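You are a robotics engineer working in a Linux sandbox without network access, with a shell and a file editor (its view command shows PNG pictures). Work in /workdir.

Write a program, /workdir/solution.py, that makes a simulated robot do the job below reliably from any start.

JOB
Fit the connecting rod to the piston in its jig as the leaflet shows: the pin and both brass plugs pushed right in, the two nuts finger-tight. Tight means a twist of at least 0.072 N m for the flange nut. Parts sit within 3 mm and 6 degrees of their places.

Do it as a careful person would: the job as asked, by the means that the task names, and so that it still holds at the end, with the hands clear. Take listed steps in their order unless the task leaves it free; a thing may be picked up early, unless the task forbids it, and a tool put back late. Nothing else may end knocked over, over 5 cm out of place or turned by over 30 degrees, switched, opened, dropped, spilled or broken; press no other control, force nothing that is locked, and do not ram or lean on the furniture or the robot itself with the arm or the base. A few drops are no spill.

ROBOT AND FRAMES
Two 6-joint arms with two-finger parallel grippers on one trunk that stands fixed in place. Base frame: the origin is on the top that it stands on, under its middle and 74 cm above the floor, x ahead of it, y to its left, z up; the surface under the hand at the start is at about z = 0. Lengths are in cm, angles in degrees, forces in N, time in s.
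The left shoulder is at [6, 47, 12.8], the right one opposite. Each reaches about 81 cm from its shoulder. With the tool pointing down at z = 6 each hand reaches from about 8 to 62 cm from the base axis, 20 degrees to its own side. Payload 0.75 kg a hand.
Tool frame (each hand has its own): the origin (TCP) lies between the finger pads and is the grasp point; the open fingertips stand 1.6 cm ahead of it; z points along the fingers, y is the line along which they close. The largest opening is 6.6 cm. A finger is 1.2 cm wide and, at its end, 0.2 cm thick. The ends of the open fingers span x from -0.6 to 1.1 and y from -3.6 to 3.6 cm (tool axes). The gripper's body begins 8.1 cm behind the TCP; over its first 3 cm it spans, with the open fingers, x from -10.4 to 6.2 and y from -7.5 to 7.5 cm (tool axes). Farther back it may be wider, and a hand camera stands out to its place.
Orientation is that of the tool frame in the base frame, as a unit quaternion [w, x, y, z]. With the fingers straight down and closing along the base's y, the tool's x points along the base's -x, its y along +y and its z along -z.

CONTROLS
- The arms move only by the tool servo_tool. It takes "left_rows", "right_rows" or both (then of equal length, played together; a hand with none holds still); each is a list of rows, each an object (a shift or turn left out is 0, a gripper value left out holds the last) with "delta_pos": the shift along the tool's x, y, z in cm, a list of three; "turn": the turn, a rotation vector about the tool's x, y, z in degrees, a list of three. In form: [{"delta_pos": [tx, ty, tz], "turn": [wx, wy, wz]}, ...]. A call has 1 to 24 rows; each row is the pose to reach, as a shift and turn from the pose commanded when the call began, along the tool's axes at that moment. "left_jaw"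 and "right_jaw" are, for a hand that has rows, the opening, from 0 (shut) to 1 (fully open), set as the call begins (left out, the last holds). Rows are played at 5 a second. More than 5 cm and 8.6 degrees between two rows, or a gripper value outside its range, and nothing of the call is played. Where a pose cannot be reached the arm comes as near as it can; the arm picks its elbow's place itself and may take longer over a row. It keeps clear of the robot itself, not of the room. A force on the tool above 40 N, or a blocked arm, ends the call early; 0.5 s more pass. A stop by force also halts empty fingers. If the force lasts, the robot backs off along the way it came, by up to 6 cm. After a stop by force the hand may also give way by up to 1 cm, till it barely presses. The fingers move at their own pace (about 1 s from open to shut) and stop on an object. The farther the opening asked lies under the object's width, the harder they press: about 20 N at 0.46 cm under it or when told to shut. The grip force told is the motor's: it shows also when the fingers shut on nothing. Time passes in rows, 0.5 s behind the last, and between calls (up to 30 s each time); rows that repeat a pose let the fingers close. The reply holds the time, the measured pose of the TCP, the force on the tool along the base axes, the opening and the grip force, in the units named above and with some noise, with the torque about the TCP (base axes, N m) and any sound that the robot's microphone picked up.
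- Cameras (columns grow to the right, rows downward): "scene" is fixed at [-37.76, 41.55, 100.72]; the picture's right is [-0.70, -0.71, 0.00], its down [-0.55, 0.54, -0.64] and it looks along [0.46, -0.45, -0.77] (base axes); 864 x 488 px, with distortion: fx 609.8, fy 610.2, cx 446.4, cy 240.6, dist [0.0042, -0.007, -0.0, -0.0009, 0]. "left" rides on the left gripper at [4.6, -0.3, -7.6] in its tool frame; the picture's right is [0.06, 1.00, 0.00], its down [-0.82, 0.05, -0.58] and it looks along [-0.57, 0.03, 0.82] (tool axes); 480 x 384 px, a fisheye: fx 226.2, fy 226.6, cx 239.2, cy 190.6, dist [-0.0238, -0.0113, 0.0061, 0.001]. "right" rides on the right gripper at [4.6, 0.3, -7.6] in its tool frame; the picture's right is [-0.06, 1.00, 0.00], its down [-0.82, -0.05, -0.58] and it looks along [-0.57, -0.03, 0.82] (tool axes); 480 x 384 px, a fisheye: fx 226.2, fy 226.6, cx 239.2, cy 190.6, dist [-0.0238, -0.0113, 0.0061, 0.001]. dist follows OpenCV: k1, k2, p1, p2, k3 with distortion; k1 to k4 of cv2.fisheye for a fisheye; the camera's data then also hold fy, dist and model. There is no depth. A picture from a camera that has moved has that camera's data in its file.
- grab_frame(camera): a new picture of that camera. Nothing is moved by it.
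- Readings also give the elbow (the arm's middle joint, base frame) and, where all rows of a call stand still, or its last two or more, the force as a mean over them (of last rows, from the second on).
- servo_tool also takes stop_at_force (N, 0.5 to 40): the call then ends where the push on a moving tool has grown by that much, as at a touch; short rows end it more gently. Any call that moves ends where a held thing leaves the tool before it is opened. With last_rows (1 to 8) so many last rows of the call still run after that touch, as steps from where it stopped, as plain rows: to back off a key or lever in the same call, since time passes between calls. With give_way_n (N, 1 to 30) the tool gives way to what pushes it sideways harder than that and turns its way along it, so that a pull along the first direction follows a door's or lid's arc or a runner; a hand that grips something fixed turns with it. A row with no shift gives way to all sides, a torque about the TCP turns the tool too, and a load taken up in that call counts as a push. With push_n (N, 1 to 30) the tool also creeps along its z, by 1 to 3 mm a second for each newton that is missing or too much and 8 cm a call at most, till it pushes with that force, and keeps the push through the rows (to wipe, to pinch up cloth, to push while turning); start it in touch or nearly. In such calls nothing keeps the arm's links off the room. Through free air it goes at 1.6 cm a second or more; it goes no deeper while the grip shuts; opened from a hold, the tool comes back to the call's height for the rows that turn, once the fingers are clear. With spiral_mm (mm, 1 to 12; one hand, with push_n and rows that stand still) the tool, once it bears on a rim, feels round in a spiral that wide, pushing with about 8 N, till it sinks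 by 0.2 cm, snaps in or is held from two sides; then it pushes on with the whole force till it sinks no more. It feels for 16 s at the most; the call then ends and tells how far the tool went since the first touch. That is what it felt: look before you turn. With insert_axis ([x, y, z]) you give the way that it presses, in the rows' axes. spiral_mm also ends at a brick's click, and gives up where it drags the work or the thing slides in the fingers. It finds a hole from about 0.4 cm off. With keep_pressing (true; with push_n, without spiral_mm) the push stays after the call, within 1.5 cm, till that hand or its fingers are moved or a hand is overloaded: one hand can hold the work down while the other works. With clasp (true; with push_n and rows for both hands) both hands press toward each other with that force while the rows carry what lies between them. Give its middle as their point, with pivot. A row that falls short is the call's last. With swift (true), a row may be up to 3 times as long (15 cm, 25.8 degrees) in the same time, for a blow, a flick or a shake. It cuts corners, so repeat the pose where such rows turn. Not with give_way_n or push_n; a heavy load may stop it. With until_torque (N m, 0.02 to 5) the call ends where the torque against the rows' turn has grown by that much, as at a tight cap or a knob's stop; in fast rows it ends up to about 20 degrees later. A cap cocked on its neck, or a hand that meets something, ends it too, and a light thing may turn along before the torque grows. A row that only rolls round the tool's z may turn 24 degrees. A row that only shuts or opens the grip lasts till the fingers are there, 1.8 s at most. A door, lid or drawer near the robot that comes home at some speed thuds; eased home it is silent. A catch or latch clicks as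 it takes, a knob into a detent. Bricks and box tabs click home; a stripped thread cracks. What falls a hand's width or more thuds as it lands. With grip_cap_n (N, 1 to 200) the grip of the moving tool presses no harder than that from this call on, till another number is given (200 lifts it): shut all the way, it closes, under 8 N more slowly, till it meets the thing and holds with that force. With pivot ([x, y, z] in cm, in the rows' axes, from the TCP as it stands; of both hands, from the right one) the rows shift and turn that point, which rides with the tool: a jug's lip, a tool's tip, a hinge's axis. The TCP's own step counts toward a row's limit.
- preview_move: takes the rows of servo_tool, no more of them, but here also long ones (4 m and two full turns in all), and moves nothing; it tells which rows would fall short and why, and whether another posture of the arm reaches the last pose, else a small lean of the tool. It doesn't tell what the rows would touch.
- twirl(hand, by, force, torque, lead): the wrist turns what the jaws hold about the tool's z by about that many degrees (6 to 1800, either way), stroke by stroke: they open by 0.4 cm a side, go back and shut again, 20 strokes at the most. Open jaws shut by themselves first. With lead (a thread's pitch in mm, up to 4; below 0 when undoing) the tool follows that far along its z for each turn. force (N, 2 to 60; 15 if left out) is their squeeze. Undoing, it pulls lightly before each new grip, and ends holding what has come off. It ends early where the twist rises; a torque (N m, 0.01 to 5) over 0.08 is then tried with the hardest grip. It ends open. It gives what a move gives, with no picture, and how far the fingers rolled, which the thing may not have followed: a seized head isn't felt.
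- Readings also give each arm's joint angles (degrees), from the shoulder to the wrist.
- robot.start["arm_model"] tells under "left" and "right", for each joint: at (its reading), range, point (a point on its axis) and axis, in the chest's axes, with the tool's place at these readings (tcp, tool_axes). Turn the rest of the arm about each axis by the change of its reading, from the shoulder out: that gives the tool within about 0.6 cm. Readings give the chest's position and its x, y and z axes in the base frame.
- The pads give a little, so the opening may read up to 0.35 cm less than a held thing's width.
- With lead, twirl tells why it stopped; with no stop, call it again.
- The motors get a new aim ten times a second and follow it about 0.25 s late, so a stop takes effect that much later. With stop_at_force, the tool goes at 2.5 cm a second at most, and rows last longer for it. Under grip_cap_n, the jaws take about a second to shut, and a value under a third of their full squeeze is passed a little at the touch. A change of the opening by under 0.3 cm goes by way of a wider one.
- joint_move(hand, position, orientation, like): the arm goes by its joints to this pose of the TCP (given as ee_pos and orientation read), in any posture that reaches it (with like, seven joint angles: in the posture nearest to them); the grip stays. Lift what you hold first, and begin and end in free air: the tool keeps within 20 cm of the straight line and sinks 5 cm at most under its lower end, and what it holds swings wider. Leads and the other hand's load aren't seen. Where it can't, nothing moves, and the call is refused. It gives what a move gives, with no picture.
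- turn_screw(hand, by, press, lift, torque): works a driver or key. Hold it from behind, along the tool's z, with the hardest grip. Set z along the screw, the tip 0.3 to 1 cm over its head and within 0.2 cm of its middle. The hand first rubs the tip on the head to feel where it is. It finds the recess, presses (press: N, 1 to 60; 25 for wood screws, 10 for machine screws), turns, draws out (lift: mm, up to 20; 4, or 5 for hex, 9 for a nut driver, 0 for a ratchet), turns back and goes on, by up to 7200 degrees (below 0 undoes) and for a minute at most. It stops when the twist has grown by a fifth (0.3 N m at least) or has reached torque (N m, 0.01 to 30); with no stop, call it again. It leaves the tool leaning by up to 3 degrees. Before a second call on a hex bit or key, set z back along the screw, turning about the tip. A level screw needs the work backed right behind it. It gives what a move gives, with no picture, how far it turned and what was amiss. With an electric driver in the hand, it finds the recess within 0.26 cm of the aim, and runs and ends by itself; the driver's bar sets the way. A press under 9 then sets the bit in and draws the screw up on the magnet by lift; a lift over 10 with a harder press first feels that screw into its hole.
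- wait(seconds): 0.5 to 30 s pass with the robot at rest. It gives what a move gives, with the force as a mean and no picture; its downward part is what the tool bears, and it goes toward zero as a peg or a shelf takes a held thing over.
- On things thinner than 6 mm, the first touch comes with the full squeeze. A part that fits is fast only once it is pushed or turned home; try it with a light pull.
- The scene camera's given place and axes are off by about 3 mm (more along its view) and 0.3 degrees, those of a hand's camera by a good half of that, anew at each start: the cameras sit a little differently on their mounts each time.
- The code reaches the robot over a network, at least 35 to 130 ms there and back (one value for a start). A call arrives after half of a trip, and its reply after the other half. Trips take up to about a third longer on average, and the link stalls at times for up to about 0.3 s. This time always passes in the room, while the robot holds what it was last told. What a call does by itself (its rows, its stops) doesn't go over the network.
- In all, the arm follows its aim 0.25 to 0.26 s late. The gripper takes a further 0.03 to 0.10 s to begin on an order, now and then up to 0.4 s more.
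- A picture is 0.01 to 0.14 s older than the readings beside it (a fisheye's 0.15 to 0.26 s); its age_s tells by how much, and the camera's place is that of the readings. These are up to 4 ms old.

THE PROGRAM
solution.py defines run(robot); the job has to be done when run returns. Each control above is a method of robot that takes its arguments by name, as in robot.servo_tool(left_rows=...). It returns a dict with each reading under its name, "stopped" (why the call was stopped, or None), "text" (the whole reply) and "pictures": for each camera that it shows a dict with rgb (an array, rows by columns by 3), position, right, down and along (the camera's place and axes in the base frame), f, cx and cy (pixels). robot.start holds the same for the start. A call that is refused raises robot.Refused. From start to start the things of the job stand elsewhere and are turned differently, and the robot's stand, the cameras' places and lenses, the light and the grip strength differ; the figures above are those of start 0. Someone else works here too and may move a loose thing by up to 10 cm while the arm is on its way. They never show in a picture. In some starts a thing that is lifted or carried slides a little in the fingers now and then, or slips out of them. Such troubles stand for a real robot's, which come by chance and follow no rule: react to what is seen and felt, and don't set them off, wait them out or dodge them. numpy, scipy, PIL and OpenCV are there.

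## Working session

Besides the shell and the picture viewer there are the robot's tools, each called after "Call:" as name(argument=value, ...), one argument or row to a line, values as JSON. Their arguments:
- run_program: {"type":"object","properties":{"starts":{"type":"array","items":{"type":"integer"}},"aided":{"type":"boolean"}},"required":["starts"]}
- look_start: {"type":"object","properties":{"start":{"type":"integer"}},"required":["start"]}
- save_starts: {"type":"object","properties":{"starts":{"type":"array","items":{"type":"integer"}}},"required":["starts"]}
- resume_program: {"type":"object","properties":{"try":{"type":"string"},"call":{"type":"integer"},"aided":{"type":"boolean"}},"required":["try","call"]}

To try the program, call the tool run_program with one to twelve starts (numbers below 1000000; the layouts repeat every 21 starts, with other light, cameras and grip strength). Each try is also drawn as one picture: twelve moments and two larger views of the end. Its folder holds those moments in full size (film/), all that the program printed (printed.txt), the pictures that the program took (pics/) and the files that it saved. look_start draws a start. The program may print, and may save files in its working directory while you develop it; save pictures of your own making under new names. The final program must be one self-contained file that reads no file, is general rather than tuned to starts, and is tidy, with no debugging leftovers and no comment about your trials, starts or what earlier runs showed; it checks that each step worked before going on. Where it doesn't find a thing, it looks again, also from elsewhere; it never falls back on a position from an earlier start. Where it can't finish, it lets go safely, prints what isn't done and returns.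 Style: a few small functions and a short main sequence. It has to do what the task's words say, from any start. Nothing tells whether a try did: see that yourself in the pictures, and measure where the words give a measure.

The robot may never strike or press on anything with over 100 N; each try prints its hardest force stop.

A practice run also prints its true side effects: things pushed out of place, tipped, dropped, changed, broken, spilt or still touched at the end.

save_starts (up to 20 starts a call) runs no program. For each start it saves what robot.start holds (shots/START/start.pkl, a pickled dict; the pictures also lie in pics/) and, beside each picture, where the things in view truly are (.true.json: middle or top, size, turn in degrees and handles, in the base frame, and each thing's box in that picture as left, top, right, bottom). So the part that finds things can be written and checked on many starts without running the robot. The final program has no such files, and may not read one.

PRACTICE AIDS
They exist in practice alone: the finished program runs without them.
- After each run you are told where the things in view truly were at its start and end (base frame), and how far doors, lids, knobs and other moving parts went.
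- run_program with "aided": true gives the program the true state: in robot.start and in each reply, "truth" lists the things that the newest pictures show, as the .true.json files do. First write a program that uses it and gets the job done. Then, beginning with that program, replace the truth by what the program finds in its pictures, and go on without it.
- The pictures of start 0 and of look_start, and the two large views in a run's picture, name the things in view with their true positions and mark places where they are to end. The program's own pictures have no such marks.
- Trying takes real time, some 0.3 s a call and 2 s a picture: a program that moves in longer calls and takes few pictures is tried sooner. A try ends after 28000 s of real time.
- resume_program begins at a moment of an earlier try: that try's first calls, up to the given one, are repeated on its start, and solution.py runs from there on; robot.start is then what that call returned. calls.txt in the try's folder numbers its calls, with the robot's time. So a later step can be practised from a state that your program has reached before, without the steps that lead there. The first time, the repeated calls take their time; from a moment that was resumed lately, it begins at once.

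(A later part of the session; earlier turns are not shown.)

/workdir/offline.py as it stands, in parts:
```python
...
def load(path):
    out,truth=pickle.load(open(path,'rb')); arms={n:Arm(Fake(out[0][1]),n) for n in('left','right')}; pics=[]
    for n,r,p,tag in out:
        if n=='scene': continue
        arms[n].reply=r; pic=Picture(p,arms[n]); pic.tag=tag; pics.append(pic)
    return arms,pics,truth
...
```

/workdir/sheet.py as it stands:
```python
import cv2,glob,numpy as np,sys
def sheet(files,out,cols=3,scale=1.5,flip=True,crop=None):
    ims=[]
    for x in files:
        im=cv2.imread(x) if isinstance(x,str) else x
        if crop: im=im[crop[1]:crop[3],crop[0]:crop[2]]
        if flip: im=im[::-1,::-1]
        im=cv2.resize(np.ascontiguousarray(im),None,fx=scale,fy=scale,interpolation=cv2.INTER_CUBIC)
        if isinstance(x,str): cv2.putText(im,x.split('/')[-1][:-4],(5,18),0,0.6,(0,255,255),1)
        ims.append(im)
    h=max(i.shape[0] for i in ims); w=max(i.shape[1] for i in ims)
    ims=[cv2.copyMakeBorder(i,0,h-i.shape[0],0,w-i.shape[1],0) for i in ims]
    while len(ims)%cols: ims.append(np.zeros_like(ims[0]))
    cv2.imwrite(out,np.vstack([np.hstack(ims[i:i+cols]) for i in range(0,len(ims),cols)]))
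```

```bash
cd /workdir && cat src/d_arm.py src/e_calibration.py src/f_bench.py
```

```text
# ---------------------------------------------------------------- arms

LOWEST, HIGHEST = np.array([-170, -100, 24, -165, 10, -170]), np.array([170, 67, 176, 165, 123, 170])
UPPER_ARM, FOREARM, HAND, OPEN = np.hypot(6, 30), 30.0, 19.97, 6.6
RUN_UP = np.array([0.9, 1.5, 1.1, 0.8, 0.8, 0.8])
MOUNTS = {"left": pose([4.6, -0.3, -7.6, -28.05, -26.51, 83.67]), "right": pose([4.6, 0.3, -7.6, -26.87, -28.5, 90.25])}


def forward(q):
    """The tool's pose seen from the shoulder."""
    return (Rz(q[0]) @ Ry(q[1]) @ at(6, 0, 30) @ Ry(q[2] - 90) @ at(FOREARM)
            @ Rx(q[3]) @ Ry(q[4]) @ Rx(q[5]) @ at(HAND) @ Ry(90))


def inverse(T):
    """The joint angles for a tool pose seen from the shoulder; the arm is stretched if it is too far."""
    x, y, z = T[:3, 3] - HAND * T[:3, 2]
    d = np.clip(norm([x, y, z]), 2, UPPER_ARM + FOREARM - 1e-6)
    waist, rise = heading((x, y)), heading((np.hypot(x, y), z))
    upper = rise + np.degrees(np.arccos((UPPER_ARM ** 2 + d * d - FOREARM ** 2) / (2 * UPPER_ARM * d)))
    fore = rise - np.degrees(np.arccos((FOREARM ** 2 + d * d - UPPER_ARM ** 2) / (2 * FOREARM * d)))
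    shoulder = heading((6, 30)) - upper
    M = Ry(fore) @ Rz(-waist) @ T @ Ry(-90)
    return np.array([waist, shoulder, 90 - fore - shoulder, heading((-M[2, 0], M[1, 0])),
                     np.degrees(np.arccos(np.clip(M[0, 0], -1, 1))), heading((M[0, 2], M[0, 1]))])


class Arm:
    """One arm, moved in true poses: its readings are corrected by what it has seen of the jig."""

    def __init__(self, robot, name):
        self.robot, self.name, self.side = robot, name, 1 if name == "left" else -1
        self.shoulder, self.mount = at(6, 47 * self.side, 12.79), MOUNTS[name]
        self.error, self.shunned = np.zeros(12), []
        self.reply = robot.start
        self.sent = self.reading

    @property
    def reading(self):
        w, x, y, z = self.reply[self.name + "_orientation"]
        return pose([*self.reply[self.name + "_ee_pos"], *Rotation.from_quat([x, y, z, w]).as_rotvec(degrees=True)])

    @property
    def joints(self):
        return inverse(inv(self.shoulder) @ self.reading)

    @property
    def gap(self):
        return self.reply[self.name + "_gripper_width"]

    @property
    def tool(self):
        return self.tool_at(self.joints)

    def tool_at(self, q):
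        return self.shoulder @ pose(self.error[6:]) @ forward(q + self.error[:6])

    def joints_for(self, T):
        return inverse(inv(self.shoulder @ pose(self.error[6:])) @ T) - self.error[:6]

    def strain(self, T):
        """How near a pose is to the arm's limits, or to a pose that has failed; infinite where it is out of reach."""
        q = self.joints_for(T)
        slack = np.minimum(q - LOWEST, HIGHEST - q)
        if slack.min() < 0 or norm((T[:3, 3] - HAND * T[:3, 2] - self.shoulder[:3, 3])[:2]) < 13:
            return np.inf
        failures = sum(norm((T - S)[:3] * [8, 8, 8, 1]) < 2.5 for S in self.shunned)
        return (np.maximum([15, 15, 20, 15, 12, 15] - slack, 0) ** 2).sum() / 50 + 20 * failures

    @property
    def aim(self):
        """The true pose that the last command stands for."""
        return self.tool_at(inverse(inv(self.shoulder) @ self.sent))

    def play(self, steps, gap=None, **options):
        """Play shifts and turns from the last command as rows. Tells whether all were played."""
        if gap is not None:
            options[self.name + "_jaw"] = float(np.clip(gap / OPEN, 0, 1))
        options[self.name + "_rows"] = [{"delta_pos": list(d[:3]), "turn": list(d[3:])} for d in steps]
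        self.reply = self.robot.servo_tool(**options)
        done = not self.reply["stopped"] and "out of reach" not in self.reply["text"]
        self.sent = self.sent @ pose(steps[-1]) if done else self.reading
        return done

    def follow(self, path, gap=None, **options):
        commands = [self.shoulder @ forward(self.joints_for(T)) for T in path]
        return all(self.play([six(inv(self.sent) @ T) for T in commands[first:first + 24]], gap, **options)
                   for first in range(0, len(commands), 24))

    def roll(self, angle, **options):
        angles = [*np.linspace(0, angle, int(abs(angle) / 22) + 2)[1:], angle]
        return self.play([[0, 0, 0, 0, 0, float(a)] for a in angles], **options)

    def move(self, T, step=3.0, hold=1, **options):
        return self.follow(line(self.aim, T, step) + [T] * hold, **options)

    def swing(self, start, end):
        """Poses from start to end along which every joint turns evenly."""
        a, b = self.joints_for(start), self.joints_for(end)
        coarse = [self.tool_at(q) for q in np.linspace(a, b, 9)]
        steps = np.array([six(inv(A) @ B) for A, B in zip(coarse, coarse[1:])])
        count = int(8 * max(norm(steps[:, :3], axis=1).max() / 4, norm(steps[:, 3:], axis=1).max() / 8)) + 1
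        return [self.tool_at(q) for q in np.linspace(a, b, count + 1)[1:]]

    def settle(self, T, point, way, tolerance=0.07, tries=5):
        """Come precisely to T, judged at a point of the tool, ready to go on along a way.

        Friction leaves each joint short of its aim, but alike after a like run-up: the miss is learned and made up for.
        """
        aim, centre = T, at(*point)
        trend = self.joints_for(at(*way) @ T) - self.joints_for(T)
        run_up = np.clip(1.2 * trend, -5, 5) + np.sign(trend) * RUN_UP
        for attempt in range(tries):
            q = self.joints_for(aim)
            path = [self.tool_at(q - run_up * part) for part in (1, 1, 0.7, 0.4, 0.2, 0.08, 0, 0, 0)]
            self.follow(line(self.aim, path[0]) + path[1:])
            miss = six(inv(self.tool @ centre) @ T @ centre)
            shift = T[:3, :3] @ miss[:3]
            note("settle", shift, miss[3:])
            if norm(np.cross(shift, way)) < tolerance and abs(shift @ way) < 0.25 and norm(miss[3:]) < 0.8:
                return
            aim = aim @ centre @ pose(miss * (0.7 if attempt else 1)) @ inv(centre)

    def advance(self, T, point, way):
        """Go straight on, never pressing hard, till a point of the tool is as far along the way as it is at T.

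        Gives the distance that is still missing.
        """
        start, origin = self.aim, apply(self.tool, point)
        distance, asked, done = (apply(T, point) - origin) @ way, 0, 0
        for _ in range(12):
            asked = min(asked + distance - done, done + 1)
            free = self.move(at(*(asked * way)) @ start, 0.5, 2)
            done = (apply(self.tool, point) - origin) @ way
            note("advance", asked, apply(T, point) - apply(self.tool, point), self.reply[self.name + "_force"])
            if distance - done < 0.08 or asked - done > 0.7 or not free:
                break
        return distance - done

    def grip(self, gap, **options):
        self.follow([self.aim] * 3, gap, **options)

    def look(self):
        return Picture(self.robot.grab_frame(camera=self.name)["pictures"][self.name], self)


# ---------------------------------------------------------------- calibration on the jig

ARM_SPREAD = np.array([1, 1, 1, 3, 2.5, 3, 0.2, 0.2, 0.2, 0.3, 0.3, 0.3])


class Calibration:
    """The jig's place and the arms' errors, solved together from all sightings of the jig."""

    def __init__(self, arms, jig):
        self.arms, self.rough, self.jig = arms, jig, jig
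        self.sightings = []

    def residuals(self, x):
        self.jig = self.rough @ at(x[0], x[1]) @ Rz(x[2])
        self.arms[0].error, self.arms[1].error = x[3:15], x[15:]
        misses = [weight @ six(inv(arm.tool_at(q) @ seen) @ self.jig) for arm, q, seen, weight in self.sightings]
        return np.concatenate([x[3:] / np.tile(ARM_SPREAD, 2), *[m / (1 + m @ m / 25) ** 0.25 for m in misses]])

    def add(self, picture, T, score, information):
        note("sighting", score, six(T))
        turn = Rz(180 * (T[:3, 0] @ self.rough[:3, 0] < 0))
        doubt = 2 * inv(information + 1e-3 * np.eye(6)) + np.diag([0.02] * 3 + [0.05] * 3) ** 2
        weight = np.linalg.cholesky(inv(doubt)).T @ np.kron(np.eye(2), turn[:3, :3])
        if score > 0.45:
            self.sightings.append((picture.arm, picture.joints, inv(picture.tool) @ T @ turn, weight))

    def solve(self):
        if min(sum(arm is sighting[0] for sighting in self.sightings) for arm in self.arms) < 2:
            raise Trouble("the jig was not seen well enough")
        self.residuals(least_squares(self.residuals, np.zeros(27), max_nfev=15, ftol=1e-3).x)

    def refine(self, pictures):
        """Solve, fit the jig in all pictures anew from there, and solve again. Gives the jig's pose."""
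        self.solve()
        self.sightings = []
        for picture in pictures:
            self.add(picture, *fit([picture], JIG, self.jig, [2, 2, 2, 4, 4, 4], (6, 4, 3, 2, 2)))
        self.solve()
        return self.jig


def sight(pictures, shape, guesses, count, spread=(2, 2, 2, 4, 4, 4)):
    """The best fit of a large thing that stands within some centimetres of one of the guesses."""
    starts = search(pictures, shape, guesses, lattice(-4, 4, -4, 4, 0, 0, 0.12))[:count]
    return max([fit(pictures, shape, T, spread, (8, 6, 4, 3, 2, 2)) for T in starts], key=itemgetter(1))


def view(target, azimuth, elevation, distance, off_centre=25):
    """The tool pose from which the camera sees a target in the clear part of its picture."""
    camera = at(*target) @ Rz(azimuth) @ Ry(elevation) @ at(-distance)
    return camera @ Ry(90 + off_centre) @ at(-4.6, 0, 7.6)


# ---------------------------------------------------------------- the bench from above

CELL = 0.25
GRID = np.stack(np.meshgrid(np.arange(-24, 56, CELL), np.arange(-64, 64, CELL), indexing="ij"), -1)
LEVELS = (0, 0.4, 0.8, 1.2, 1.7, 2.3, 3, 4, 5.5, 7, 9, 11, 13, 15, 18, 21, 24, 27)
BODY = [((6, 47, 0), (6, 47, 18), 10), ((6, -47, 0), (6, -47, 18), 10),
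        ((0, 0, 0), (0, 0, 5.1), 5), ((-0.6, 0, 0), (-12, 0, 60), 3.2)]


def around(place, radius):
    return norm(GRID - place[:2], axis=-1) < radius


def cells(points):
    index = np.clip(np.round((points[..., :2] - GRID[0, 0]) / CELL).astype(int), 0, np.array(GRID.shape[:2]) - 1)
    return index[..., 0], index[..., 1]


def disc(radius):
    return cv2.getStructuringElement(cv2.MORPH_ELLIPSE, (2 * round(radius / CELL) + 1,) * 2)


def tops(solids):
    """The height of solids over each cell."""
    heights = np.zeros(GRID.shape[:2], np.float32)
    for solid in solids:
        for face in solid[np.cross(solid[:, 1] - solid[:, 0], solid[:, 2] - solid[:, 0])[:, 2] > 1e-6]:
            i, j = cells(face)
            patch = heights[i.min():i.max() + 1, j.min():j.max() + 1]
            cover = cv2.fillConvexPoly(np.zeros_like(patch), np.c_[j - j.min(), i - i.min()], face[:, 2].max())
            np.maximum(patch, cover, out=patch)
    return heights


def carve(pictures):
    """For each cell the lowest height through which a picture sees bare bench."""
    heights = np.full(GRID.shape[:2], 28, np.float32)
    for picture in pictures:
        red, blue, _ = cv2.split(picture.tones())
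        bare = cv2.erode(((red + blue < 0.13) & (abs(red - blue) < 0.17)).astype(np.float32), np.ones((3, 3)))
        eye = picture.camera[:3, 3]
        distance = norm(GRID - eye[:2], axis=-1)
        for z in LEVELS:
            todo = np.nonzero((heights > z) & (distance < 1.8 * (eye[2] - z)))
            u, v = picture.pixels(np.insert(GRID[todo], 2, z, 1)).round().astype(int).T
            heights[todo] = np.where(np.pad(bare, 1)[np.clip(v + 1, 0, 385), np.clip(u + 1, 0, 481)], z, heights[todo])
    return heights


def plan_view(pictures, grid):
    """The tones just above the bench, as the median over the pictures that look down on them."""
    points = np.insert(grid, 2, 0.9, -1)
    stack = np.array([picture.sample(picture.tones(), points) for picture in pictures])
    for tones, picture in zip(stack, pictures):
        eye = picture.camera[:3, 3]
        tones[norm(grid - eye[:2], axis=-1) > 1.1 * eye[2]] = np.nan
    stack.sort(0)
    return np.nan_to_num(np.take_along_axis(stack, np.isfinite(stack).sum(0, keepdims=True) // 2 % len(stack), 0)[0])


def likeness(tones, colour):
    mean, spread = np.float32(colour)
    return np.exp(-0.5 * (((tones - mean) / spread) ** 2).sum(-1))


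def patches(tones, grid, size, colour, count):
    """The oblongs of a size that best have a colour and stand out from their surroundings: their scores and poses."""
    step = grid[1, 0, 0] - grid[0, 0, 0]
    radius = int((norm(size) / 2 + 1) / step)
    window = np.moveaxis(np.mgrid[-radius:radius + 1, -radius:radius + 1, 0:1][..., 0], 0, -1) * step

    def mean(image, mask):
        return cv2.filter2D(image, -1, np.float32(mask / mask.sum()))

    scores, yaws, alike = [], range(0, 180, 15), likeness(tones, colour)
    for yaw in yaws:
        along, across, _ = np.moveaxis(apply(Rz(-yaw), window), -1, 0)
        beyond, beside = abs(along) - size[0] / 2, abs(across) - size[1] / 2
        core, ends, sides = (beyond < -0.1) & (beside < -0.1), abs(beyond - 0.5) < 0.3, abs(beside - 0.5) < 0.3
        strips = [ends & (beside < 0) & (k * along > 0) for k in (1, -1)]
        strips += [sides & (beyond < 0) & (k * across > 0) for k in (1, -1)]
        inner = mean(tones, core)
        contrast = 1 - 1 / (1 + np.array([(mean(tones, s) - inner) ** 2 @ np.float32([100, 100, 8]) for s in strips]))
        scores.append(mean(alike, core) * np.sqrt(contrast[:2].mean(0)) * contrast[2:].min(0))
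    best, which, found = np.max(scores, 0), np.argmax(scores, 0), []
    for _ in range(count):
        i = np.unravel_index(best.argmax(), best.shape)
        found.append((best[i], at(*grid[i][:2]) @ Rz(yaws[which[i]])))
        best[norm(grid - grid[i], axis=-1) < 0.8 * size[1]] = 0
    return found


def lattice(x0, x1, y0, y1, z0, z1, step=1.5):
    counts = [int(np.ceil((b - a) / step)) + 1 for a, b in ((x0, x1), (y0, y1), (z0, z1))]
    return np.array(list(product(*map(np.linspace, (x0, y0, z0), (x1, y1, z1), counts))))


HAND_BODY = np.vstack([lattice(-3.5, 2.5, -7.5, 7.5, -10.2, -7.3, 3), lattice(2.5, 6.2, -2, 2, -11.5, -7.8, 2.5),
                       lattice(-12.5, -7, -3.3, 3.3, -14, -9.7, 3), lattice(-3, 3, -3, 3, -23, -12, 6)])


@lru_cache(maxsize=None)
def finger_points(gap):
    """Points on the edges of the fingers: those of their tips, and the rest."""
    points = Shape(finger_solids(gap), 0.4).points
    return points[points[:, 2] > -1.5], points[points[:, 2] < -1.5][::3]


def hand_points(gap):
    return np.vstack([HAND_BODY, *[points[::2] for points in finger_points(round(gap))]])


class Room:
    """The heights of what stands on the bench, and what it costs to put a hand somewhere among it."""

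    def __init__(self, heights, floor=0):
        self.heights, self.floor = heights, floor
        self.near, self.wide = cv2.dilate(heights, disc(0.25)), cv2.dilate(heights, disc(1.5))

    def depth(self, points):
        """How deep points reach into things or into the robot itself, with a margin."""
        depth = np.maximum(self.wide[cells(points)] + 1.25 - points[..., 2], 0)
        for a, b, radius in BODY:
            axis = np.subtract(b, a)
            along = np.clip((points - a) @ axis / (axis @ axis), 0, 1)
            depth = np.maximum(depth, radius - norm(points - a - along[..., None] * axis, axis=-1))
        return depth

    def cost(self, arm, T, points=HAND_BODY):
        """Below 10 is fair for a hand at T."""
        strain = arm.strain(T)
        return strain if strain == np.inf else strain + 10 * np.sqrt(self.depth(apply(T, points)).max())

    def finger_cost(self, T, gap):
        tips, rest = (apply(T, points) for points in finger_points(round(gap, 1)))
        if tips[:, 2].min() < self.floor + 0.05:
            return np.inf
        return sum(12 * np.clip(heights[cells(points)] - points[:, 2], 0, 1.5).mean() ** 0.5
                   for points, heights in ((tips, self.heights), (tips, self.near), (rest, self.near)))

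    def route(self, arm, end, points):
        """Poses that take some points of the hand and its load clear of everything to a pose."""
        def leg(start, path):
            places = np.array([apply(T, points) for T in [start, *path]])
            depths = self.depth(np.concatenate([places[1:], (places[1:] + places[:-1]) / 2])).max(1)
            return len(path) + 10 * np.sqrt(depths).sum(), depths.max(), path

        def ways_out(T):
            inward = unit(arm.shoulder[:2, 3] - T[:2, 3])
            vias = [at(*(inward * back), up) @ T for up, back in product((0, 4, 9, 16, 24), (0, 8, -8))]
            return sorted([leg(T, line(T, via)) for via in vias if arm.strain(via) < 9 or via is vias[0]], key=RANK)

        cost, worst, best = leg(arm.aim, arm.swing(arm.aim, end))
        if worst > 0:
            for (a, d, out), (b, e, back) in product(ways_out(arm.aim), ways_out(end)):
                if a + b + 4 < cost:
                    c, f, across = leg(out[-1], arm.swing(out[-1], back[-1]))
                    if a + b + c < cost:
                        cost, worst, best = a + b + c, max(d, e, f), out + across + back[-2::-1] + [end]
        note("route", len(best), cost - len(best), worst)
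        if worst > 1 + max(self.depth(apply(T, points)).max() for T in (arm.aim, end)):
            return None
        return best

    def views(self, arm, target, distances, count):
        """Hand poses that look at a target from different sides: their costs and poses."""
        options, points = [], hand_points(OPEN)
        for azimuth, elevation, distance in product(range(0, 360, 20), (55, 70), distances):
            T = view(target, azimuth, elevation, distance)
            ray = np.linspace(target, (T @ arm.mount)[:3, 3], 20)[5:]
            cost = self.cost(arm, T, points) + 10 * (self.heights[cells(ray)] > ray[:, 2]).any()
            options.append([cost + (elevation - 55) / 15 + (distance - distances[0]) / 3, azimuth, T])
        chosen = []
        for _ in range(count):
            cost, azimuth, T = min(options, key=RANK)
            chosen.append((cost, T))
            for option in options:
                option[0] += 16 * max(np.cos(np.radians(option[1] - azimuth)), 0) ** 2
        return sorted(chosen, key=lambda option: arm.joints_for(option[1])[5])
```

```bash
cd /workdir && cat src/g_parts.py src/h_station.py; cat dev.py; cat offline.py; cat t_rec.py
```

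```text
# ---------------------------------------------------------------- the parts

STEEL, DARK = ((0.18, 0.13, 0.15), (0.06, 0.05, 0.4)), ((0.2, 0.11, -0.3), (0.06, 0.06, 0.4))
BRASS, COPPER = ((0.3, -0.42, -0.05), (0.13, 0.24, 0.7)), ((0.53, -0.16, -0.2), (0.14, 0.13, 0.7))
ORANGE, BEIGE = ((0.78, -0.58, -0.2), (0.15, 0.2, 0.7)), ((0.19, 0.05, 0.1), (0.05, 0.045, 0.4))
GREY = ((0.16, 0.12, -0.1), (0.05, 0.05, 0.35))
HALVES, ROLLS, AROUND = [Rz(0), Rz(180)], [Rx(a) for a in range(0, 360, 20)], range(0, 360, 30)


class Grip:
    """A way to hold a part: the fingertips reach beyond a point and close along the part's y, turned by across."""

    def __init__(self, point, across, lean, width, reach=0.0, cost=0.0):
        self.pose = at(*point) @ Rz(across) @ Ry(180 - lean) @ at(-0.315, 0, reach - 1.6)
        self.width, self.cost = width, cost


@dataclass(eq=False)
class Part:
    name: str
    shape: Shape
    colour: tuple
    size: tuple     # of the patch that it makes from above
    lays: list      # its poses on the bench: those it can be used from, then those that need one turn more each
    turns: list     # the turns that leave it as it is
    grips: list     # for fitting it
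    spare: list     # for laying it elsewhere


ROD = Part("connecting rod", Shape(rod_solids()), DARK, (12, 2), [[at(z=0.95) @ Ry(90) @ at(z=4)]], HALVES,
           [Grip((0, 0, -2.3), 90, 0, 1.9), Grip((0, 0, -3.1), 90, 0, 1.9, cost=1),
            Grip((0, 0, -5.8), 0, 45, 1.3, 0.9, cost=8)], [])
PIN = Part("pin", Shape(moved(Ry(90), [tube(0.46, 0.8, -2, 2)]), 0.2), STEEL, (4, 1.6), [[at(z=0.8)]],
           [half @ roll for half in HALVES for roll in ROLLS],
           [Grip((-1, 0, -0.32), 0, 40, 1.55), Grip((-1.05, 0, -0.38), 0, 31, 1.55, cost=1)],
           [Grip((0, 0, 0), 0, lean, 1.55, 0.4) for lean in (0, 25)])
PLUG = Part("plug", Shape(moved(Ry(90), [lathe([(0.8, -1), (0.8, -0.15), (0.44, -0.15), (0.44, 1)])]), 0.15),
            BRASS, (1.6, 1.4), [[at(z=0.7) @ Ry(20), at(z=0.8)], [at(z=1) @ Ry(-90)]], ROLLS,
            [Grip((-0.8, 0, -0.6), 0, 40, 1.5), Grip((-0.88, 0, -0.55), 0, 31, 1.5, cost=1)],
            [Grip((-0.57, 0, 0), 0, lean + 20, 1.5, 0.35) for lean in AROUND])
SHELL = Part("rod shell", Shape(moved(Ry(90), [arc(1.4, 1.55, -0.95, 0.95, -90, 90)]), 0.15), COPPER, (2.6, 1.9),
             [[at(z=1.55), at(z=1.55) @ Rx(60) @ at(y=-0.4)], [Rx(180), at(z=0.95) @ Ry(90) @ at(z=0.8)]], HALVES,
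             [Grip((0, side * 0.85, -1.25), 90, lean, 1.85, cost=abs(lean) / 8) for side in (1, -1) for lean in (0, 15, -15)],
             [Grip((0, 0, -1.4), 90, lean, 1.85, 0.4) for lean in AROUND])
MANDREL = Part("mandrel", Shape(moved(Ry(90), [lathe([(1.7, -1.4), (1.7, -1.15), (1.4, -1.15), (1.4, 1.15), (1.7, 1.15),
                                                      (1.7, 1.4)])])), ORANGE, (3.1, 2.8),
               [[at(z=1.7)], [at(z=1.4) @ Ry(90)]], PIN.turns,
               [Grip((0, 0, -0.6), 90, 0, 2.75)], [Grip((0, 0, 0), 0, lean, 3.35, 0.7) for lean in (45, -45)])
CAP = Part("rod cap", Shape(cap_solids(), 0.2), DARK, (6.6, 1.9), [[at()]], HALVES,
           [Grip((0, 0, 1), 90, lean, 1.85, cost=abs(lean) / 8) for lean in (0, 20, -20)],
           [Grip((0, 0, 1), 90, lean, 1.85) for lean in (40, -40)])
NUT = Part("nut", Shape([lathe([(0.82, 0), (0.82, 0.15)]), lathe([(0.74, 0.15), (0.74, 1.05)], 6),
                         lathe([(0.42, -0.01), (0.42, 1.06)], 12)], 0.15), BRASS, (1.6, 1.4),
           [[at(), at(z=0.25) @ Ry(15)], [at(z=0.72) @ Ry(95) @ at(z=-0.5) @ Rz(30)], [at(z=1.05) @ Rx(180)]],
           [Rz(a) for a in range(0, 360, 60)], [Grip((-0.2, 0, 0.3), 0, 0, 1.3)],
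           [Grip((0, 0, 0.35), 0, lean, 1.3, cost=1) for lean in (20, -20)]
           + [Grip((0, 0, 0.1), across, lean, 1.6, 0.3, cost=3) for across in (0, 90) for lean in range(45, 316, 15)])


def colour_share(pictures, part, T):
    """How well the part's silhouette at T is filled with its colour, and set off by it from its surroundings."""
    shares = []
    for picture in pictures:
        inside, alike = picture.silhouette(part.shape, T), likeness(picture.tones(), part.colour)
        rim = cv2.dilate(inside, np.ones((9, 9))) - cv2.dilate(inside, np.ones((3, 3)))
        within, beside = (alike[(mask > 0) & np.isfinite(alike)] for mask in (inside, rim))
        shares.append(within.sum() / (len(within) + 2 * beside.sum() + 1))
    return np.mean(shares)


def match(pictures, part, poses, shifts, spread, count=1):
    """The best fit of a part from some poses and shifts: its merit and its pose."""
    fits = [fit(pictures, part.shape, T, spread, (4, 3, 2, 2), axes=at())
            for T in search(pictures, part.shape, poses, shifts)[:count]]
    return max([(score * np.sqrt(colour_share(pictures, part, T)), T) for T, score, _ in fits], key=RANK)


def recognise(pictures, part, place):
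    """How a part would have to lie near a place to look as it does in the pictures: the merit and the pose."""
    shifts, level = lattice(-1.1, 1.1, -1.1, 1.1, -0.1, 1.5, 0.1), [0.3, 0.3, 0.3, 0.5, 0.5, 10]
    flat = max([match(pictures, part, [at(*place[:2]) @ Rz(yaw) @ lay for yaw in range(0, 360, 20)], shifts, level, 2)
                for lay in sum(part.lays, [])], key=RANK)
    middle = at(*apply(flat[1], part.shape.points.mean(0)))
    tilts = [middle @ Rz(way) @ Ry(20) @ Rz(-way) @ inv(middle) @ flat[1] for way in range(0, 360, 45)]
    merit, T = match(pictures, part, [flat[1], *tilts], lattice(*[-0.4, 0.4] * 3, 0.1), [0.3] * 3 + [10] * 3, 3)
    return max(flat, (0.9 * merit, T), key=RANK)


# ---------------------------------------------------------------- the work station

FEET = (((0, 0), 6, 4), ((6, 47), 12, 1.5), ((6, -47), 12, 1.5), ((-7, 47), 9, 8), ((-7, -47), 9, 8))
JIG_VIEWS = ((90, 45, 34), (125, 55, 30), (60, 60, 29), (90, 68, 27), (105, 50, 29), (75, 50, 29))


class Station:
    """Both arms and what they have seen."""

    def __init__(self, robot):
        self.arms = [Arm(robot, "left"), Arm(robot, "right")]
        self.room, self.busy, self.surveys = Room(tops([])), None, 0
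        self.pictures, self.known = [], {}

    def go(self, arm, T, gap=None, load=np.zeros((0, 3)), hold=0):
        """Take an arm to T, the other one being out of its way."""
        if self.busy not in (None, arm):
            self.park(self.busy)
        self.busy = arm
        path = self.room.route(arm, T, np.vstack([hand_points(arm.gap), hand_points(gap or 0), load]))
        if path is None or not arm.follow(path + [T] * hold, gap):
            arm.shunned.append(T)
            raise Trouble("the arm did not get there")

    def park(self, arm):
        self.go(arm, at(26, 47 * arm.side, 33) @ DOWN)
        self.busy = None

    def look(self, arm, T):
        self.go(arm, T, OPEN, hold=2)
        return arm.look()

    def survey(self):
        """Look over the whole bench, each time from somewhat other places."""
        turn = (0, 25, -25)[self.surveys % 3]
        self.surveys += 1
        self.pictures = [self.look(arm, at(x, y * arm.side, 31) @ Rz(turn) @ DOWN @ Ry(lean)) for arm in self.arms
                         for x, y, lean in ((24, 40, 0), (27, 22, 0), (17, 15, 0), (6, 23, 12))]

    def map(self):
        """Turn the survey into a view from above and the heights of all things."""
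        heights = carve(self.pictures)
        rim = cv2.convexHull(cv2.findNonZero(np.uint8(heights == 0)))
        self.bench = cv2.erode(cv2.fillConvexPoly(np.zeros_like(heights), rim, 1), disc(1), borderValue=0) > 0
        heights *= self.bench
        for foot, radius, height in FEET:
            heights[around(foot, radius)] = np.minimum(heights, height)[around(foot, radius)]
            self.bench &= ~around(foot, radius - 1) | (heights == 0)
        self.bench &= heights < 28
        self.plan = plan_view(self.pictures, GRID) * self.bench[..., None]
        self.carved = heights
        self.set_known()

    def set_known(self, **solids):
        """Put the exact heights of known things in the place of the carved ones."""
        self.known.update(solids)
        self.exact = tops(sum(self.known.values(), []))
        near = cv2.dilate(self.exact, disc(1.5)) > 0
        self.room = Room(np.where(self.exact > 0, self.exact, np.minimum(self.carved, np.where(near, 3.5, 28))))

    def calibrate(self):
        """Find the jig, and by it the errors of both arms."""
        for arm in self.arms:
            arm.mount = find_mount([picture for picture in self.pictures if picture.arm is arm])
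        self.map()
        guesses = [T @ Rz(yaw) for _, T in patches(self.plan, GRID, (13.2, 13.2), BEIGE, 3) for yaw in range(0, 180, 15)]
        self.calibration = None
        for arm, overview in zip(self.arms, self.pictures[2::4]):
            rough = sight([overview], JIG, guesses, 4)[0]
            rough = at(*rough[:2, 3]) @ Rz(heading(rough[:, 0]) % 180)
            self.calibration = self.calibration or Calibration(self.arms, rough)
            poses = [view([*rough[:2, 3], 9], -azimuth * arm.side, *rest) for azimuth, *rest in JIG_VIEWS]
            for T in [T for T in poses if self.room.cost(arm, T, hand_points(OPEN)) < 10][:4]:
                self.pictures.append(self.look(arm, T))
                self.calibration.add(self.pictures[-1], *sight(self.pictures[-1:], JIG, [rough], 1))
        self.jig = self.calibration.refine(self.pictures)
        self.known["jig"] = moved(self.jig, JIG.solids)
        self.map()

    def find_holder(self):
        """Gives the pose that the rod has in its holder."""
        fits = []
        for _, T in patches(self.plan, GRID, (9.6, 9), GREY, 3):
            pictures = sorted(self.pictures, key=lambda picture: norm(picture.pixels(T[:3, 3]) - picture.centre))[:3]
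            fits.append(sight(pictures, HOLDER, [T @ at(z=13) @ Rz(yaw) for yaw in range(0, 180, 15)], 3, [1, 1, 0.1, 0.3, 0.3, 5]))
        note("holder", [(score, six(T)) for T, score, _ in fits])
        T = max(fits, key=itemgetter(1))[0]
        self.set_known(holder=moved(T, HOLDER.solids), rod=moved(T, ROD.shape.solids))
        return T

    def inspect(self, target, distances, count=3):
        """Pictures of a target from several sides, by the arm that gets there best."""
        views = {arm: self.room.views(arm, target, distances, count) for arm in self.arms}
        arm = min(self.arms, key=lambda arm: sum(min(cost, 30) for cost, _ in views[arm]) - 3 * (arm is self.busy))
        note("views", arm.name, np.array([cost for cost, _ in views[arm]]))
        pictures = []
        for cost, T in views[arm]:
            with suppress(Trouble):
                pictures += [self.look(arm, T)] if cost < 25 else []
        return pictures


import sys; sys.path.insert(0,'/workdir')
import os; os.environ['OMP_NUM_THREADS']=os.environ['OPENBLAS_NUM_THREADS']='1'
import asm,pickle,time
from asm import *
np.set_printoptions(precision=2,suppress=True,linewidth=170)
class Log:
    """wraps the robot: counts calls, logs to log.txt"""
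    def __init__(s,robot,first=0):
        s.r=robot; s.start=robot.start; s.n=first; s.f=open('log.txt','w',buffering=1); s.Refused=robot.Refused; s.t=0; s.truth={}; s.pics=[]
        asm.note=s.note; s.see(robot.start)
    def note(s,*a): print(f'[{s.n} {s.t:.0f}s]',*[round(float(x),2) if isinstance(x,(float,np.floating)) else x for x in a],file=s.f)
    def see(s,r):
        if r.get('truth'):
            d={}
            for t in r['truth']: d.setdefault(t['name'],[]).append(t)
            s.truth.update(d); s.fresh=d
    def __getattr__(s,k):
        if k.startswith('__'): raise AttributeError(k)
        def call(**kw):
            s.n+=1; r=getattr(s.r,k)(**kw); s.t=r.get('time_s',s.t); s.see(r)
            if k!='grab_frame':
                ex=[l for l in r['text'].split('\n') if not l.startswith(('left_','right_','chest','time_s')) and 'joints allow' not in l]
                if ex or r['stopped']: s.note('!!',k,r['stopped'],ex)
            return r
        return call
    def show(s,*names):
        s.fresh={}; s.grab_frame(camera='scene')
        for n in names: s.note('TRUTH',n,[(t['centre'],t['yaw'],t['tilt']) for t in s.fresh.get(n,[])])
def state(a): return f"{a.name} p{a.tool[:3,3]} aim{a.aim[:3,3]-a.tool[:3,3]} gap {a.gap} grip {a.reply[a.name+'_grip_force']} F{a.reply.get(a.name+'_mean force',a.reply[a.name+'_force'])} T{a.reply[a.name+'_torque']}"
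def save(robot,name,arms,**kw):
    for a in arms: a.robot=None
    pickle.dump((robot.n,arms,kw),open(name+'.pkl','wb'))
    for a in arms: a.robot=robot
    robot.note('SAVED',name)
def restore(robot,path):
    n,arms,kw=pickle.load(open('/workdir/runs/'+path+'.pkl','rb')); robot.n=n
    for a in arms: a.robot=robot
    return arms,kw
def go(a,T,hold=2,**kw):
    if not a.reaches(T): asm.note('UNREACHABLE',a.joints_for(T))
    return a.follow(a.swing(a.aim,T)+[T]*hold,**kw)
def park(a): go(a,at(22,33*a.side,30)@Rz(-60*a.side)@DOWN,0)
def begin(robot):
    arms=[Arm(robot,'left'),Arm(robot,'right')]; P=robot.truth['piston'][0]; J=at(*P['centre'][:2])@Rz(-90)
    for a in arms: a.mount=find_mount(Picture(robot.start['pictures'][a.name],a)); park(a)
    cal=Calibration(arms,J)
    for a in arms:
        for az,el,dist in [(90,45,34),(125,55,30),(60,60,29),(90,68,27)]:
            go(a,view([*J[:2,3],9],-az*a.side,el,dist)); p=a.look()
            T,sc,H=fit([p],JIG,p.best_shift(JIG,J,30),[2,2,2,4,4,4],(8,6,4,3,2,2)); cal.add(p,T,H)
        park(a)
    cal.solve(); robot.note('cal',cal.x)
    return arms,cal
def anchor(cal):
    r=least_squares(lambda x:cal.residuals(np.r_[0,0,0,x]),cal.x[3:]); cal.x=np.r_[0,0,0,r.x]; cal.residuals(cal.x)
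def slant(theta,px,pz):
    return at(px,0,pz)@Ry(180-theta)@at(.17,0,-1.6)
def locate(a,shape,rests,xy,azs,pics,dist=17,el=65):
    ps=[]
    for az in azs:
        go(a,view([*xy,.7],az,el,dist)); ps.append(a.look())
    pics+=ps; best=[]
    for rest in rests:
        for yaw in range(0,360,30):
            T=at(*xy)@Rz(yaw); sh=Shape(moved(rest,shape.solids),.15) if yaw==0 else sh
            T,sc,_=fit(ps,sh,T,[.3,.3,.01,.01,.01,15],(5,4,3,2)); best.append((sc,T@rest))
    best.sort(key=lambda b:-b[0]); asm.note('locate',[(round(b[0],2),round(heading(b[1][:,0]))) for b in best[:6]],six(best[0][1]))
    return best[0][1]
DN=np.array([0,0,-1.])
def pick(robot,a,O,G,gap,pics,lift=12,**kw):
    note=robot.note; note('pick joints',a.joints_for(O@G))
    go(a,at(z=10)@O@G,0,gap=gap); a.move(at(z=4.5)@O@G,2,0)
    a.settle(at(z=2)@O@G,[0,0,1.6],DN,.1,4); pics.append(a.look())
    a.advance(O@G,[0,0,1.6],DN); a.grip(0,**kw); note(state(a),six(inv(O@G)@a.tool)); G=inv(O)@a.tool
    a.move(at(z=lift)@a.aim,2,2); note(state(a)); pics.append(a.look()); return G
def top(y,z,theta=0): return at(0,y,z)@Rz(90)@Ry(180-theta)@at(-.315,0,-1.6)
def nearest(a,Ts,G): return min(Ts,key=lambda T:abs(a.joints_for(T@G)[5]))
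def put(robot,a,goal,G,hover,zs,name,pics,gap,**kw):
    note=robot.note
    go(a,at(z=hover+2.5)@goal@G,0)
    a.settle(at(z=hover)@goal@G,inv(G)[:3,3],DN); A=a.aim; pics.append(a.look()); robot.show(name)
    for z in zs:
        a.move(at(z=z-hover)@A,.5,2); note(z,state(a),six(inv(goal)@a.tool@inv(G)))
    robot.show(name)
    if gap: a.grip(gap); a.move(at(z=3)@A,1.5,2); robot.show(name); pics.append(a.look())
    return A
from asm import *
import pickle,time
from sheet import sheet
np.set_printoptions(precision=2,suppress=True,linewidth=170)
class Fake:
    def __init__(s,r): s.start=r
def load(path):
    out,truth=pickle.load(open(path,'rb')); arms={n:Arm(Fake(out[0][1]),n) for n in('left','right')}; pics=[]
    for n,r,p,tag in out:
        if n=='scene': continue
        arms[n].reply=r; pic=Picture(p,arms[n]); pic.tag=tag; pics.append(pic)
    return arms,pics,truth
def draw(p,uvs,scale=3,box=None,flip=True):
    im=cv2.resize(p.rgb[:,:,::-1],None,fx=scale,fy=scale,interpolation=cv2.INTER_CUBIC)
    for uv,col in zip(uvs,[(0,0,255),(255,255,0),(0,255,255),(255,0,255)]*5):
        for u,v in uv: cv2.circle(im,(int(((u+.5)*scale-.5)*8),int(((v+.5)*scale-.5)*8)),6,col,-1,cv2.LINE_AA,3)
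    if box is not None: b=np.maximum((np.array(box)*scale).astype(int),0); im=im[b[1]:b[3],b[0]:b[2]]
    return np.ascontiguousarray(im[::-1,::-1]) if flip else im
def closeup(p,uvs,size=400,pad=8):
    uv=np.vstack(uvs)
    if not len(uv): return draw(p,[],size/480)
    c=(uv.max(0)+uv.min(0))/2; h=(uv.max(0)-uv.min(0)).max()/2+pad
    return draw(p,uvs,size/2/h,[c[0]-h,c[1]-h,c[0]+h,c[1]+h])
TRUTH=pickle.load(open('/workdir/truth.pkl','rb'))
import json,glob
def run_pictures(run):
    """Pictures rebuilt from a run folder"""
    class R: pass
    arms={}; pics=[]
    for n in('left','right'):
        a=Arm.__new__(Arm); a.name=n; a.side=1 if n=='left' else -1; a.shoulder=at(6,47*a.side,12.79); a.mount=MOUNTS[n]; a.error=np.zeros(12); arms[n]=a
    for f in sorted(glob.glob(f'/workdir/runs/{run}/pics/*.json')):
        n=f.split('_')[-1][:-5]
        if n not in arms: continue
        d=json.load(open(f)); d['rgb']=cv2.imread(f[:-5]+'.png')[:,:,::-1].copy(); C=np.eye(4); C[:3]=np.array([d['right'],d['down'],d['along'],d['position']]).T
        T=C@inv(MOUNTS[n]); x,y,z,w=Rotation.from_matrix(T[:3,:3]).as_quat(); a=arms[n]
        a.reply={n+'_orientation':[w,x,y,z],n+'_ee_pos':T[:3,3],n+'_gripper_width':6.58}; p=Picture(d,a); p.file=f; pics.append(p)
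    return list(arms.values()),pics
def station(s):
    st,out,truth=pickle.load(open(glob.glob(f'/workdir/runs/02[56]_start{21+s}/out.pkl')[0],'rb')); st.set_known(); return st,out,truth
def put_arm(a,T):
    a.sent=a.shoulder@forward(a.joints_for(T)); x,y,z,w=Rotation.from_matrix(a.sent[:3,:3]).as_quat(); a.reply=dict(a.reply); a.reply[a.name+'_orientation']=[w,x,y,z]; a.reply[a.name+'_ee_pos']=a.sent[:3,3]
from offline import *
import sys
P={'gudgeon pin':PIN,'pin plug':PLUG,'rod shell':SHELL,'setting mandrel':MANDREL,'rod cap':CAP,'flange nut':NUT}
res=[]
for s in eval(sys.argv[1]):
    st,out,_=station(s)
    for name,t,pics in out[1:]:
        part=P[name]; c=np.array(t['centre']); i,j=cells(c); grid=GRID[max(i-48,0):i+48,max(j-48,0):j+48]; t0=time.process_time()
        tones=plan_view(pics,grid); cand=patches(tones,grid,part.size,part.colour,3); rows=[]
        for sc,Tp in cand:
            m,T=recognise(pics,part,Tp[:3,3]); mid=apply(T,(part.shape.points.max(0)+part.shape.points.min(0))/2)
            rv=recognise(pics,{PLUG:NUT,NUT:PLUG}[part],Tp[:3,3])[0] if part in(PLUG,NUT) and sc>.1 else 0
            rows.append((float(sc),m,rv,T,mid))
        res.append((s,name,t,rows,time.process_time()-t0))
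pickle.dump(res,open(f'tmp/rec{sys.argv[2]}.pkl','wb'))
```

```bash
cd /workdir && cat t_rec_show.py && python t_rec_show.py 2>&1 | grep -E "mandrel|cap|pin " | grep -v plug | cut -c1-220 | head -80
```

```text
from offline import *
res=pickle.load(open('tmp/rec0.pkl','rb'))+pickle.load(open('tmp/rec1.pkl','rb'))
import sys
for name in sys.argv[1:] or ('gudgeon pin','pin plug','flange nut','rod shell','setting mandrel','rod cap'):
    print(name,np.mean([r[4] for r in res if r[1]==name]))
    for s,n,t,rows,_ in res:
        if n!=name: continue
        k=np.argmin([norm(r[4][:2]-t['centre'][:2]) for r in rows]); sc,m,rv,T,mid=rows[k]
        ax=T[:3,2] if n=='flange nut' else T[:3,0]
        def kind(p):
            o=[u['name'][-3:] for u in TRUTH[s] if u['size'][0]<5 and norm(p[:2]-u['centre'][:2])<1.5]; return o[0] if o else '---'
        print(f" {s:2d} k{k} {sc:.2f} m {m:.2f} r {rv:.2f} d {norm(mid[:2]-t['centre'][:2]):.1f} dz {mid[2]-t['centre'][2]:+.1f} yaw {(heading(T[:,0])-t['yaw']+90)%180-90:+.0f} el {np.degrees(np.arcsin(ax[2])):+.0f} up {np.degrees(np.arccos(T[2,2].clip(-1,1))):.0f}/{t['tilt']} |",' '.join(f"{kind(r[4])} {r[0]:.2f} {r[1]:.2f}"+(f" {r[2]:.2f}" if r[2] else '') for i,r in enumerate(rows) if i!=k and r[1]>.1))
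gudgeon pin 2.317180373999999
  2 k0 0.58 m 0.31 r 0.00 d 0.4 dz -0.1 yaw -1 el +0 up 0/0 | pin 0.23 0.29 --- 0.21 0.18
  4 k0 0.58 m 0.34 r 0.00 d 0.5 dz -0.1 yaw -0 el -0 up 0/0 | --- 0.35 0.19 pin 0.29 0.34
  6 k1 0.22 m 0.30 r 0.00 d 0.5 dz -0.0 yaw -1 el -0 up 0/119 | pin 0.53 0.24 pin 0.22 0.22
  8 k1 0.28 m 0.33 r 0.00 d 0.7 dz -0.1 yaw -1 el +9 up 22/13 | pin 0.46 0.33 pin 0.23 0.33
 10 k1 0.32 m 0.31 r 0.00 d 0.3 dz -0.0 yaw +3 el -0 up 0/0 | pin 0.70 0.31 pin 0.31 0.31
 12 k1 0.27 m 0.28 r 0.00 d 0.1 dz +0.1 yaw +0 el -12 up 19/13 | pin 0.43 0.27 pin 0.22 0.28
 16 k0 0.58 m 0.33 r 0.00 d 0.3 dz -0.1 yaw -1 el -0 up 0/36 | pin 0.29 0.33 --- 0.25 0.29
 18 k0 0.64 m 0.33 r 0.00 d 0.4 dz -0.1 yaw +1 el +0 up 0/0 | pin 0.28 0.33 pin 0.26 0.33
  3 k0 0.59 m 0.33 r 0.00 d 0.2 dz +0.3 yaw +1 el +0 up 0/23 | pin 0.23 0.32 pin 0.23 0.33
  7 k0 0.44 m 0.29 r 0.00 d 0.5 dz +0.0 yaw -2 el -11 up 20/13 | pin 0.23 0.24 pin 0.23 0.29
  9 k1 0.25 m 0.33 r 0.00 d 0.7 dz -0.1 yaw +0 el +0 up 0/0 | pin 0.55 0.34 --- 0.25 0.21
 15 k0 0.54 m 0.28 r 0.00 d 0.2 dz -0.1 yaw +4 el -0 up 0/0 | pin 0.26 0.24 pin 0.24 0.23
 19 k1 0.25 m 0.27 r 0.00 d 0.5 dz +0.1 yaw -6 el +5 up 24/23 | pin 0.62 0.29 --- 0.23 0.22
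setting mandrel 3.5583868537499916
rod cap 2.751116845000004
  0 k2 0.24 m 0.38 r 0.00 d 0.2 dz +0.0 yaw +0 el +0 up 0/0 | cap 0.39 0.38 cap 0.28 0.38
  2 k0 0.40 m 0.40 r 0.00 d 0.3 dz +0.0 yaw -0 el -1 up 1/0 | cap 0.30 0.39 --- 0.29 0.17
  4 k0 0.40 m 0.38 r 0.00 d 0.6 dz +0.0 yaw -0 el -0 up 0/0 | cap 0.27 0.15 cap 0.25 0.38
  8 k2 0.22 m 0.21 r 0.00 d 0.5 dz -0.0 yaw -5 el +1 up 1/0 | cap 0.41 0.33 cap 0.29 0.33
 10 k0 0.47 m 0.33 r 0.00 d 0.3 dz +0.0 yaw -0 el -2 up 2/0 | --- 0.41 0.11 cap 0.36 0.33
 12 k1 0.27 m 0.37 r 0.00 d 0.3 dz -0.1 yaw -0 el +0 up 0/0 | cap 0.36 0.37 cap 0.25 0.33
 14 k2 0.29 m 0.32 r 0.00 d 0.5 dz -0.0 yaw +0 el -1 up 1/0 | cap 0.44 0.36 cap 0.34 0.12
 18 k1 0.29 m 0.23 r 0.00 d 0.7 dz -0.0 yaw +3 el +9 up 9/0 | cap 0.39 0.21 cap 0.24 0.33
  1 k0 0.37 m 0.34 r 0.00 d 0.3 dz -0.0 yaw -1 el -1 up 1/0 | cap 0.26 0.16 cap 0.23 0.34
  3 k0 0.44 m 0.36 r 0.00 d 0.6 dz +0.0 yaw +1 el -1 up 1/0 | cap 0.31 0.32 cap 0.31 0.32
  5 k2 0.27 m 0.35 r 0.00 d 0.3 dz +0.1 yaw +0 el -1 up 1/0 | cap 0.38 0.35
  7 k0 0.37 m 0.37 r 0.00 d 0.4 dz +0.0 yaw -1 el +0 up 0/0 | cap 0.29 0.33 --- 0.23 0.11
  9 k2 0.22 m 0.33 r 0.00 d 0.6 dz +0.0 yaw -1 el +0 up 0/0 | cap 0.32 0.37 --- 0.24 0.15
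 13 k1 0.28 m 0.38 r 0.00 d 0.7 dz +0.0 yaw -0 el +0 up 0/0 | cap 0.36 0.38 cap 0.24 0.38
 17 k2 0.25 m 0.31 r 0.00 d 0.7 dz +0.1 yaw -1 el -0 up 0/0 | cap 0.36 0.31 cap 0.30 0.31
 19 k2 0.23 m 0.33 r 0.00 d 0.3 dz -0.0 yaw -0 el -1 up 1/0 | cap 0.34 0.33 --- 0.26 0.13
```

```bash
cd /workdir && cat solution.py; ls; ls runs; python -c "
import pickle
T=pickle.load(open('truth.pkl','rb'))
for t in T[7] if isinstance(T[7],list) else T[7].items(): print(t)
"
```

```text
import sys; sys.path.insert(0,'/workdir')
from dev import *
def run(robot):
    robot=Log(robot); note=robot.note; t0=time.process_time()
    st=Station(robot); st.survey(); st.calibrate(); note('cal',[a.error for a in st.arms],six(st.jig),'cpu',time.process_time()-t0)
    robot.show('piston'); truth={k:list(v) for k,v in robot.truth.items()}
    T0=pickle.load(open('/workdir/truth.pkl','rb'))[int(os.getcwd().split('start')[-1])%21]
    H=st.find_holder()
    out=[]
    try:
        out.append(('rod',H,st.inspect([*H[:2,3],10],(24,30))))
        for t in sorted(T0,key=lambda t:-t['centre'][1]):
            if t['name'] in('gudgeon pin','pin plug','rod shell','setting mandrel','rod cap','flange nut'):
                note(t['name'],t['centre'])
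                try: out.append((t['name'],t,st.inspect([*t['centre'][:2],1.0],(17,22,28))))
                except Trouble as e: note('TROUBLE',e,st.busy.joints)
    finally:
        for a in st.arms: a.robot=None
        st.room=None
        pickle.dump((st,out,truth),open('out.pkl','wb')); note('cpu',time.process_time()-t0)
        import resource; note('MB',resource.getrusage(0).ru_maxrss/1e3)
__pycache__
an1.py
an2.py
an3.py
an4.py
asm.py
build.py
cam.py
dev.py
fit_finger.py
fit_jig.py
fit_parts.py
geo.py
kin.py
lib0.py
offline.py
pics
prep13.py
runs
shapefit.py
sheet.py
shots
solution.py
src
start0
t1.py
t_cal.py
t_cal2.py
t_cal3.py
t_col.py
t_col2.py
t_jig.py
t_map.py
t_rec.py
t_rec_show.py
t_spot.py
tmp
truth.pkl
v.py
002_start1
003_start0
004_start0
005_start3
006_start0
008_start0
009_start3
009_start5
009_start9
010_start0
011_start5
012_start5
013_start0
013_start1
013_start11
013_start12
013_start14
013_start15
013_start16
013_start2
013_start4
013_start5
013_start7
013_start8
014_start9
015_start9
016_start9
017_start9
018_start9
019_start9
020_start9
021_start9
022_start9
023_start9
024_start21
024_start22
024_start23
024_start25
024_start33
024_start35
025_start21
025_start22
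025_start23
025_start24
025_start25
025_start26
025_start27
025_start28
025_start29
025_start30
026_start31
026_start32
026_start33
026_start34
026_start35
026_start36
026_start37
026_start38
026_start39
026_start40
{'name': 'connecting rod', 'centre': [25.0, 22.8, 9.0], 'size': [1.9, 7.0, 14.5], 'yaw': -109.0, 'tilt': 0, 'foot_top_z': [1.8, 16.3], 'box': [444, 63, 475, 96]}
{'name': 'gudgeon pin', 'centre': [7.5, 20.6, 1.2], 'size': [4.0, 1.6, 1.6], 'yaw': 146.0, 'tilt': 13, 'foot_top_z': [-0.1, 2.4]}
{'name': 'pin plug', 'centre': [11.9, 9.5, 0.7], 'size': [2.0, 1.6, 1.6], 'yaw': 33.0, 'tilt': 20, 'foot_top_z': [-0.5, 1.8], 'box': [389, -24, 411, -4]}
{'name': 'pin plug', 'centre': [4.1, 29.9, 0.7], 'size': [2.0, 1.6, 1.6], 'yaw': -168.0, 'tilt': 20, 'foot_top_z': [-0.5, 1.8]}
{'name': 'rod shell', 'centre': [26.5, 10.5, 0.8], 'size': [1.9, 3.1, 1.5], 'yaw': 25.0, 'tilt': 0, 'foot_top_z': [0.0, 1.5], 'box': [392, 52, 417, 79]}
{'name': 'setting mandrel', 'centre': [22.1, -11.7, 1.7], 'size': [2.8, 3.4, 3.4], 'yaw': -16.0, 'tilt': 0, 'foot_top_z': [0.0, 3.4], 'box': [255, 2, 289, 29]}
{'name': 'rod cap', 'centre': [3.1, -15.6, 1.1], 'size': [1.9, 7.0, 2.2], 'yaw': 140.0, 'tilt': 0, 'foot_top_z': [0.0, 2.3]}
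{'name': 'flange nut', 'centre': [14.3, -26.4, 0.5], 'size': [1.4, 1.7, 1.0], 'yaw': -1.0, 'tilt': 0, 'foot_top_z': [0.0, 1.1], 'box': [156, -25, 173, -11]}
{'name': 'flange nut', 'centre': [3.2, -30.9, 1.7], 'size': [1.4, 1.7, 1.0], 'yaw': 64.0, 'tilt': 0, 'foot_top_z': [1.2, 2.3]}
{'name': 'leaflet', 'centre': [50.1, -23.1, 13.3], 'size': [42.0, 19.3, 26.5], 'yaw': -72.0, 'tilt': 0, 'foot_top_z': [0.0, 26.5], 'box': [96, 104, 364, 331]}
{'name': 'rod holder', 'centre': [25.0, 22.8, 6.1], 'size': [9.0, 9.6, 12.1], 'yaw': -109.0, 'tilt': 0, 'foot_top_z': [0.0, 12.1], 'box': [403, 21, 480, 118]}
{'name': 'piston', 'centre': [16.0, 0.0, 7.1], 'size': [5.8, 5.8, 4.6], 'yaw': -90.0, 'tilt': 0, 'foot_top_z': [4.8, 9.4], 'box': [327, -47, 421, 27]}
{'name': 'mandrel holder', 'centre': [21.0, -24.0, 1.1], 'size': [11.2, 5.2, 2.2], 'yaw': -90.0, 'tilt': 0, 'foot_top_z': [0.0, 2.2], 'box': [137, -5, 224, 42]}
{'name': 'pin holder', 'centre': [11.2, 20.3, 1.1], 'size': [17.6, 4.8, 2.2], 'yaw': -102.0, 'tilt': 0, 'foot_top_z': [0.0, 2.2], 'box': [399, -21, 444, 18]}
{'name': 'nut holder', 'centre': [3.5, -27.3, 0.9], 'size': [8.4, 4.4, 1.8], 'yaw': -126.0, 'tilt': 0, 'foot_top_z': [0.0, 1.8]}
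```

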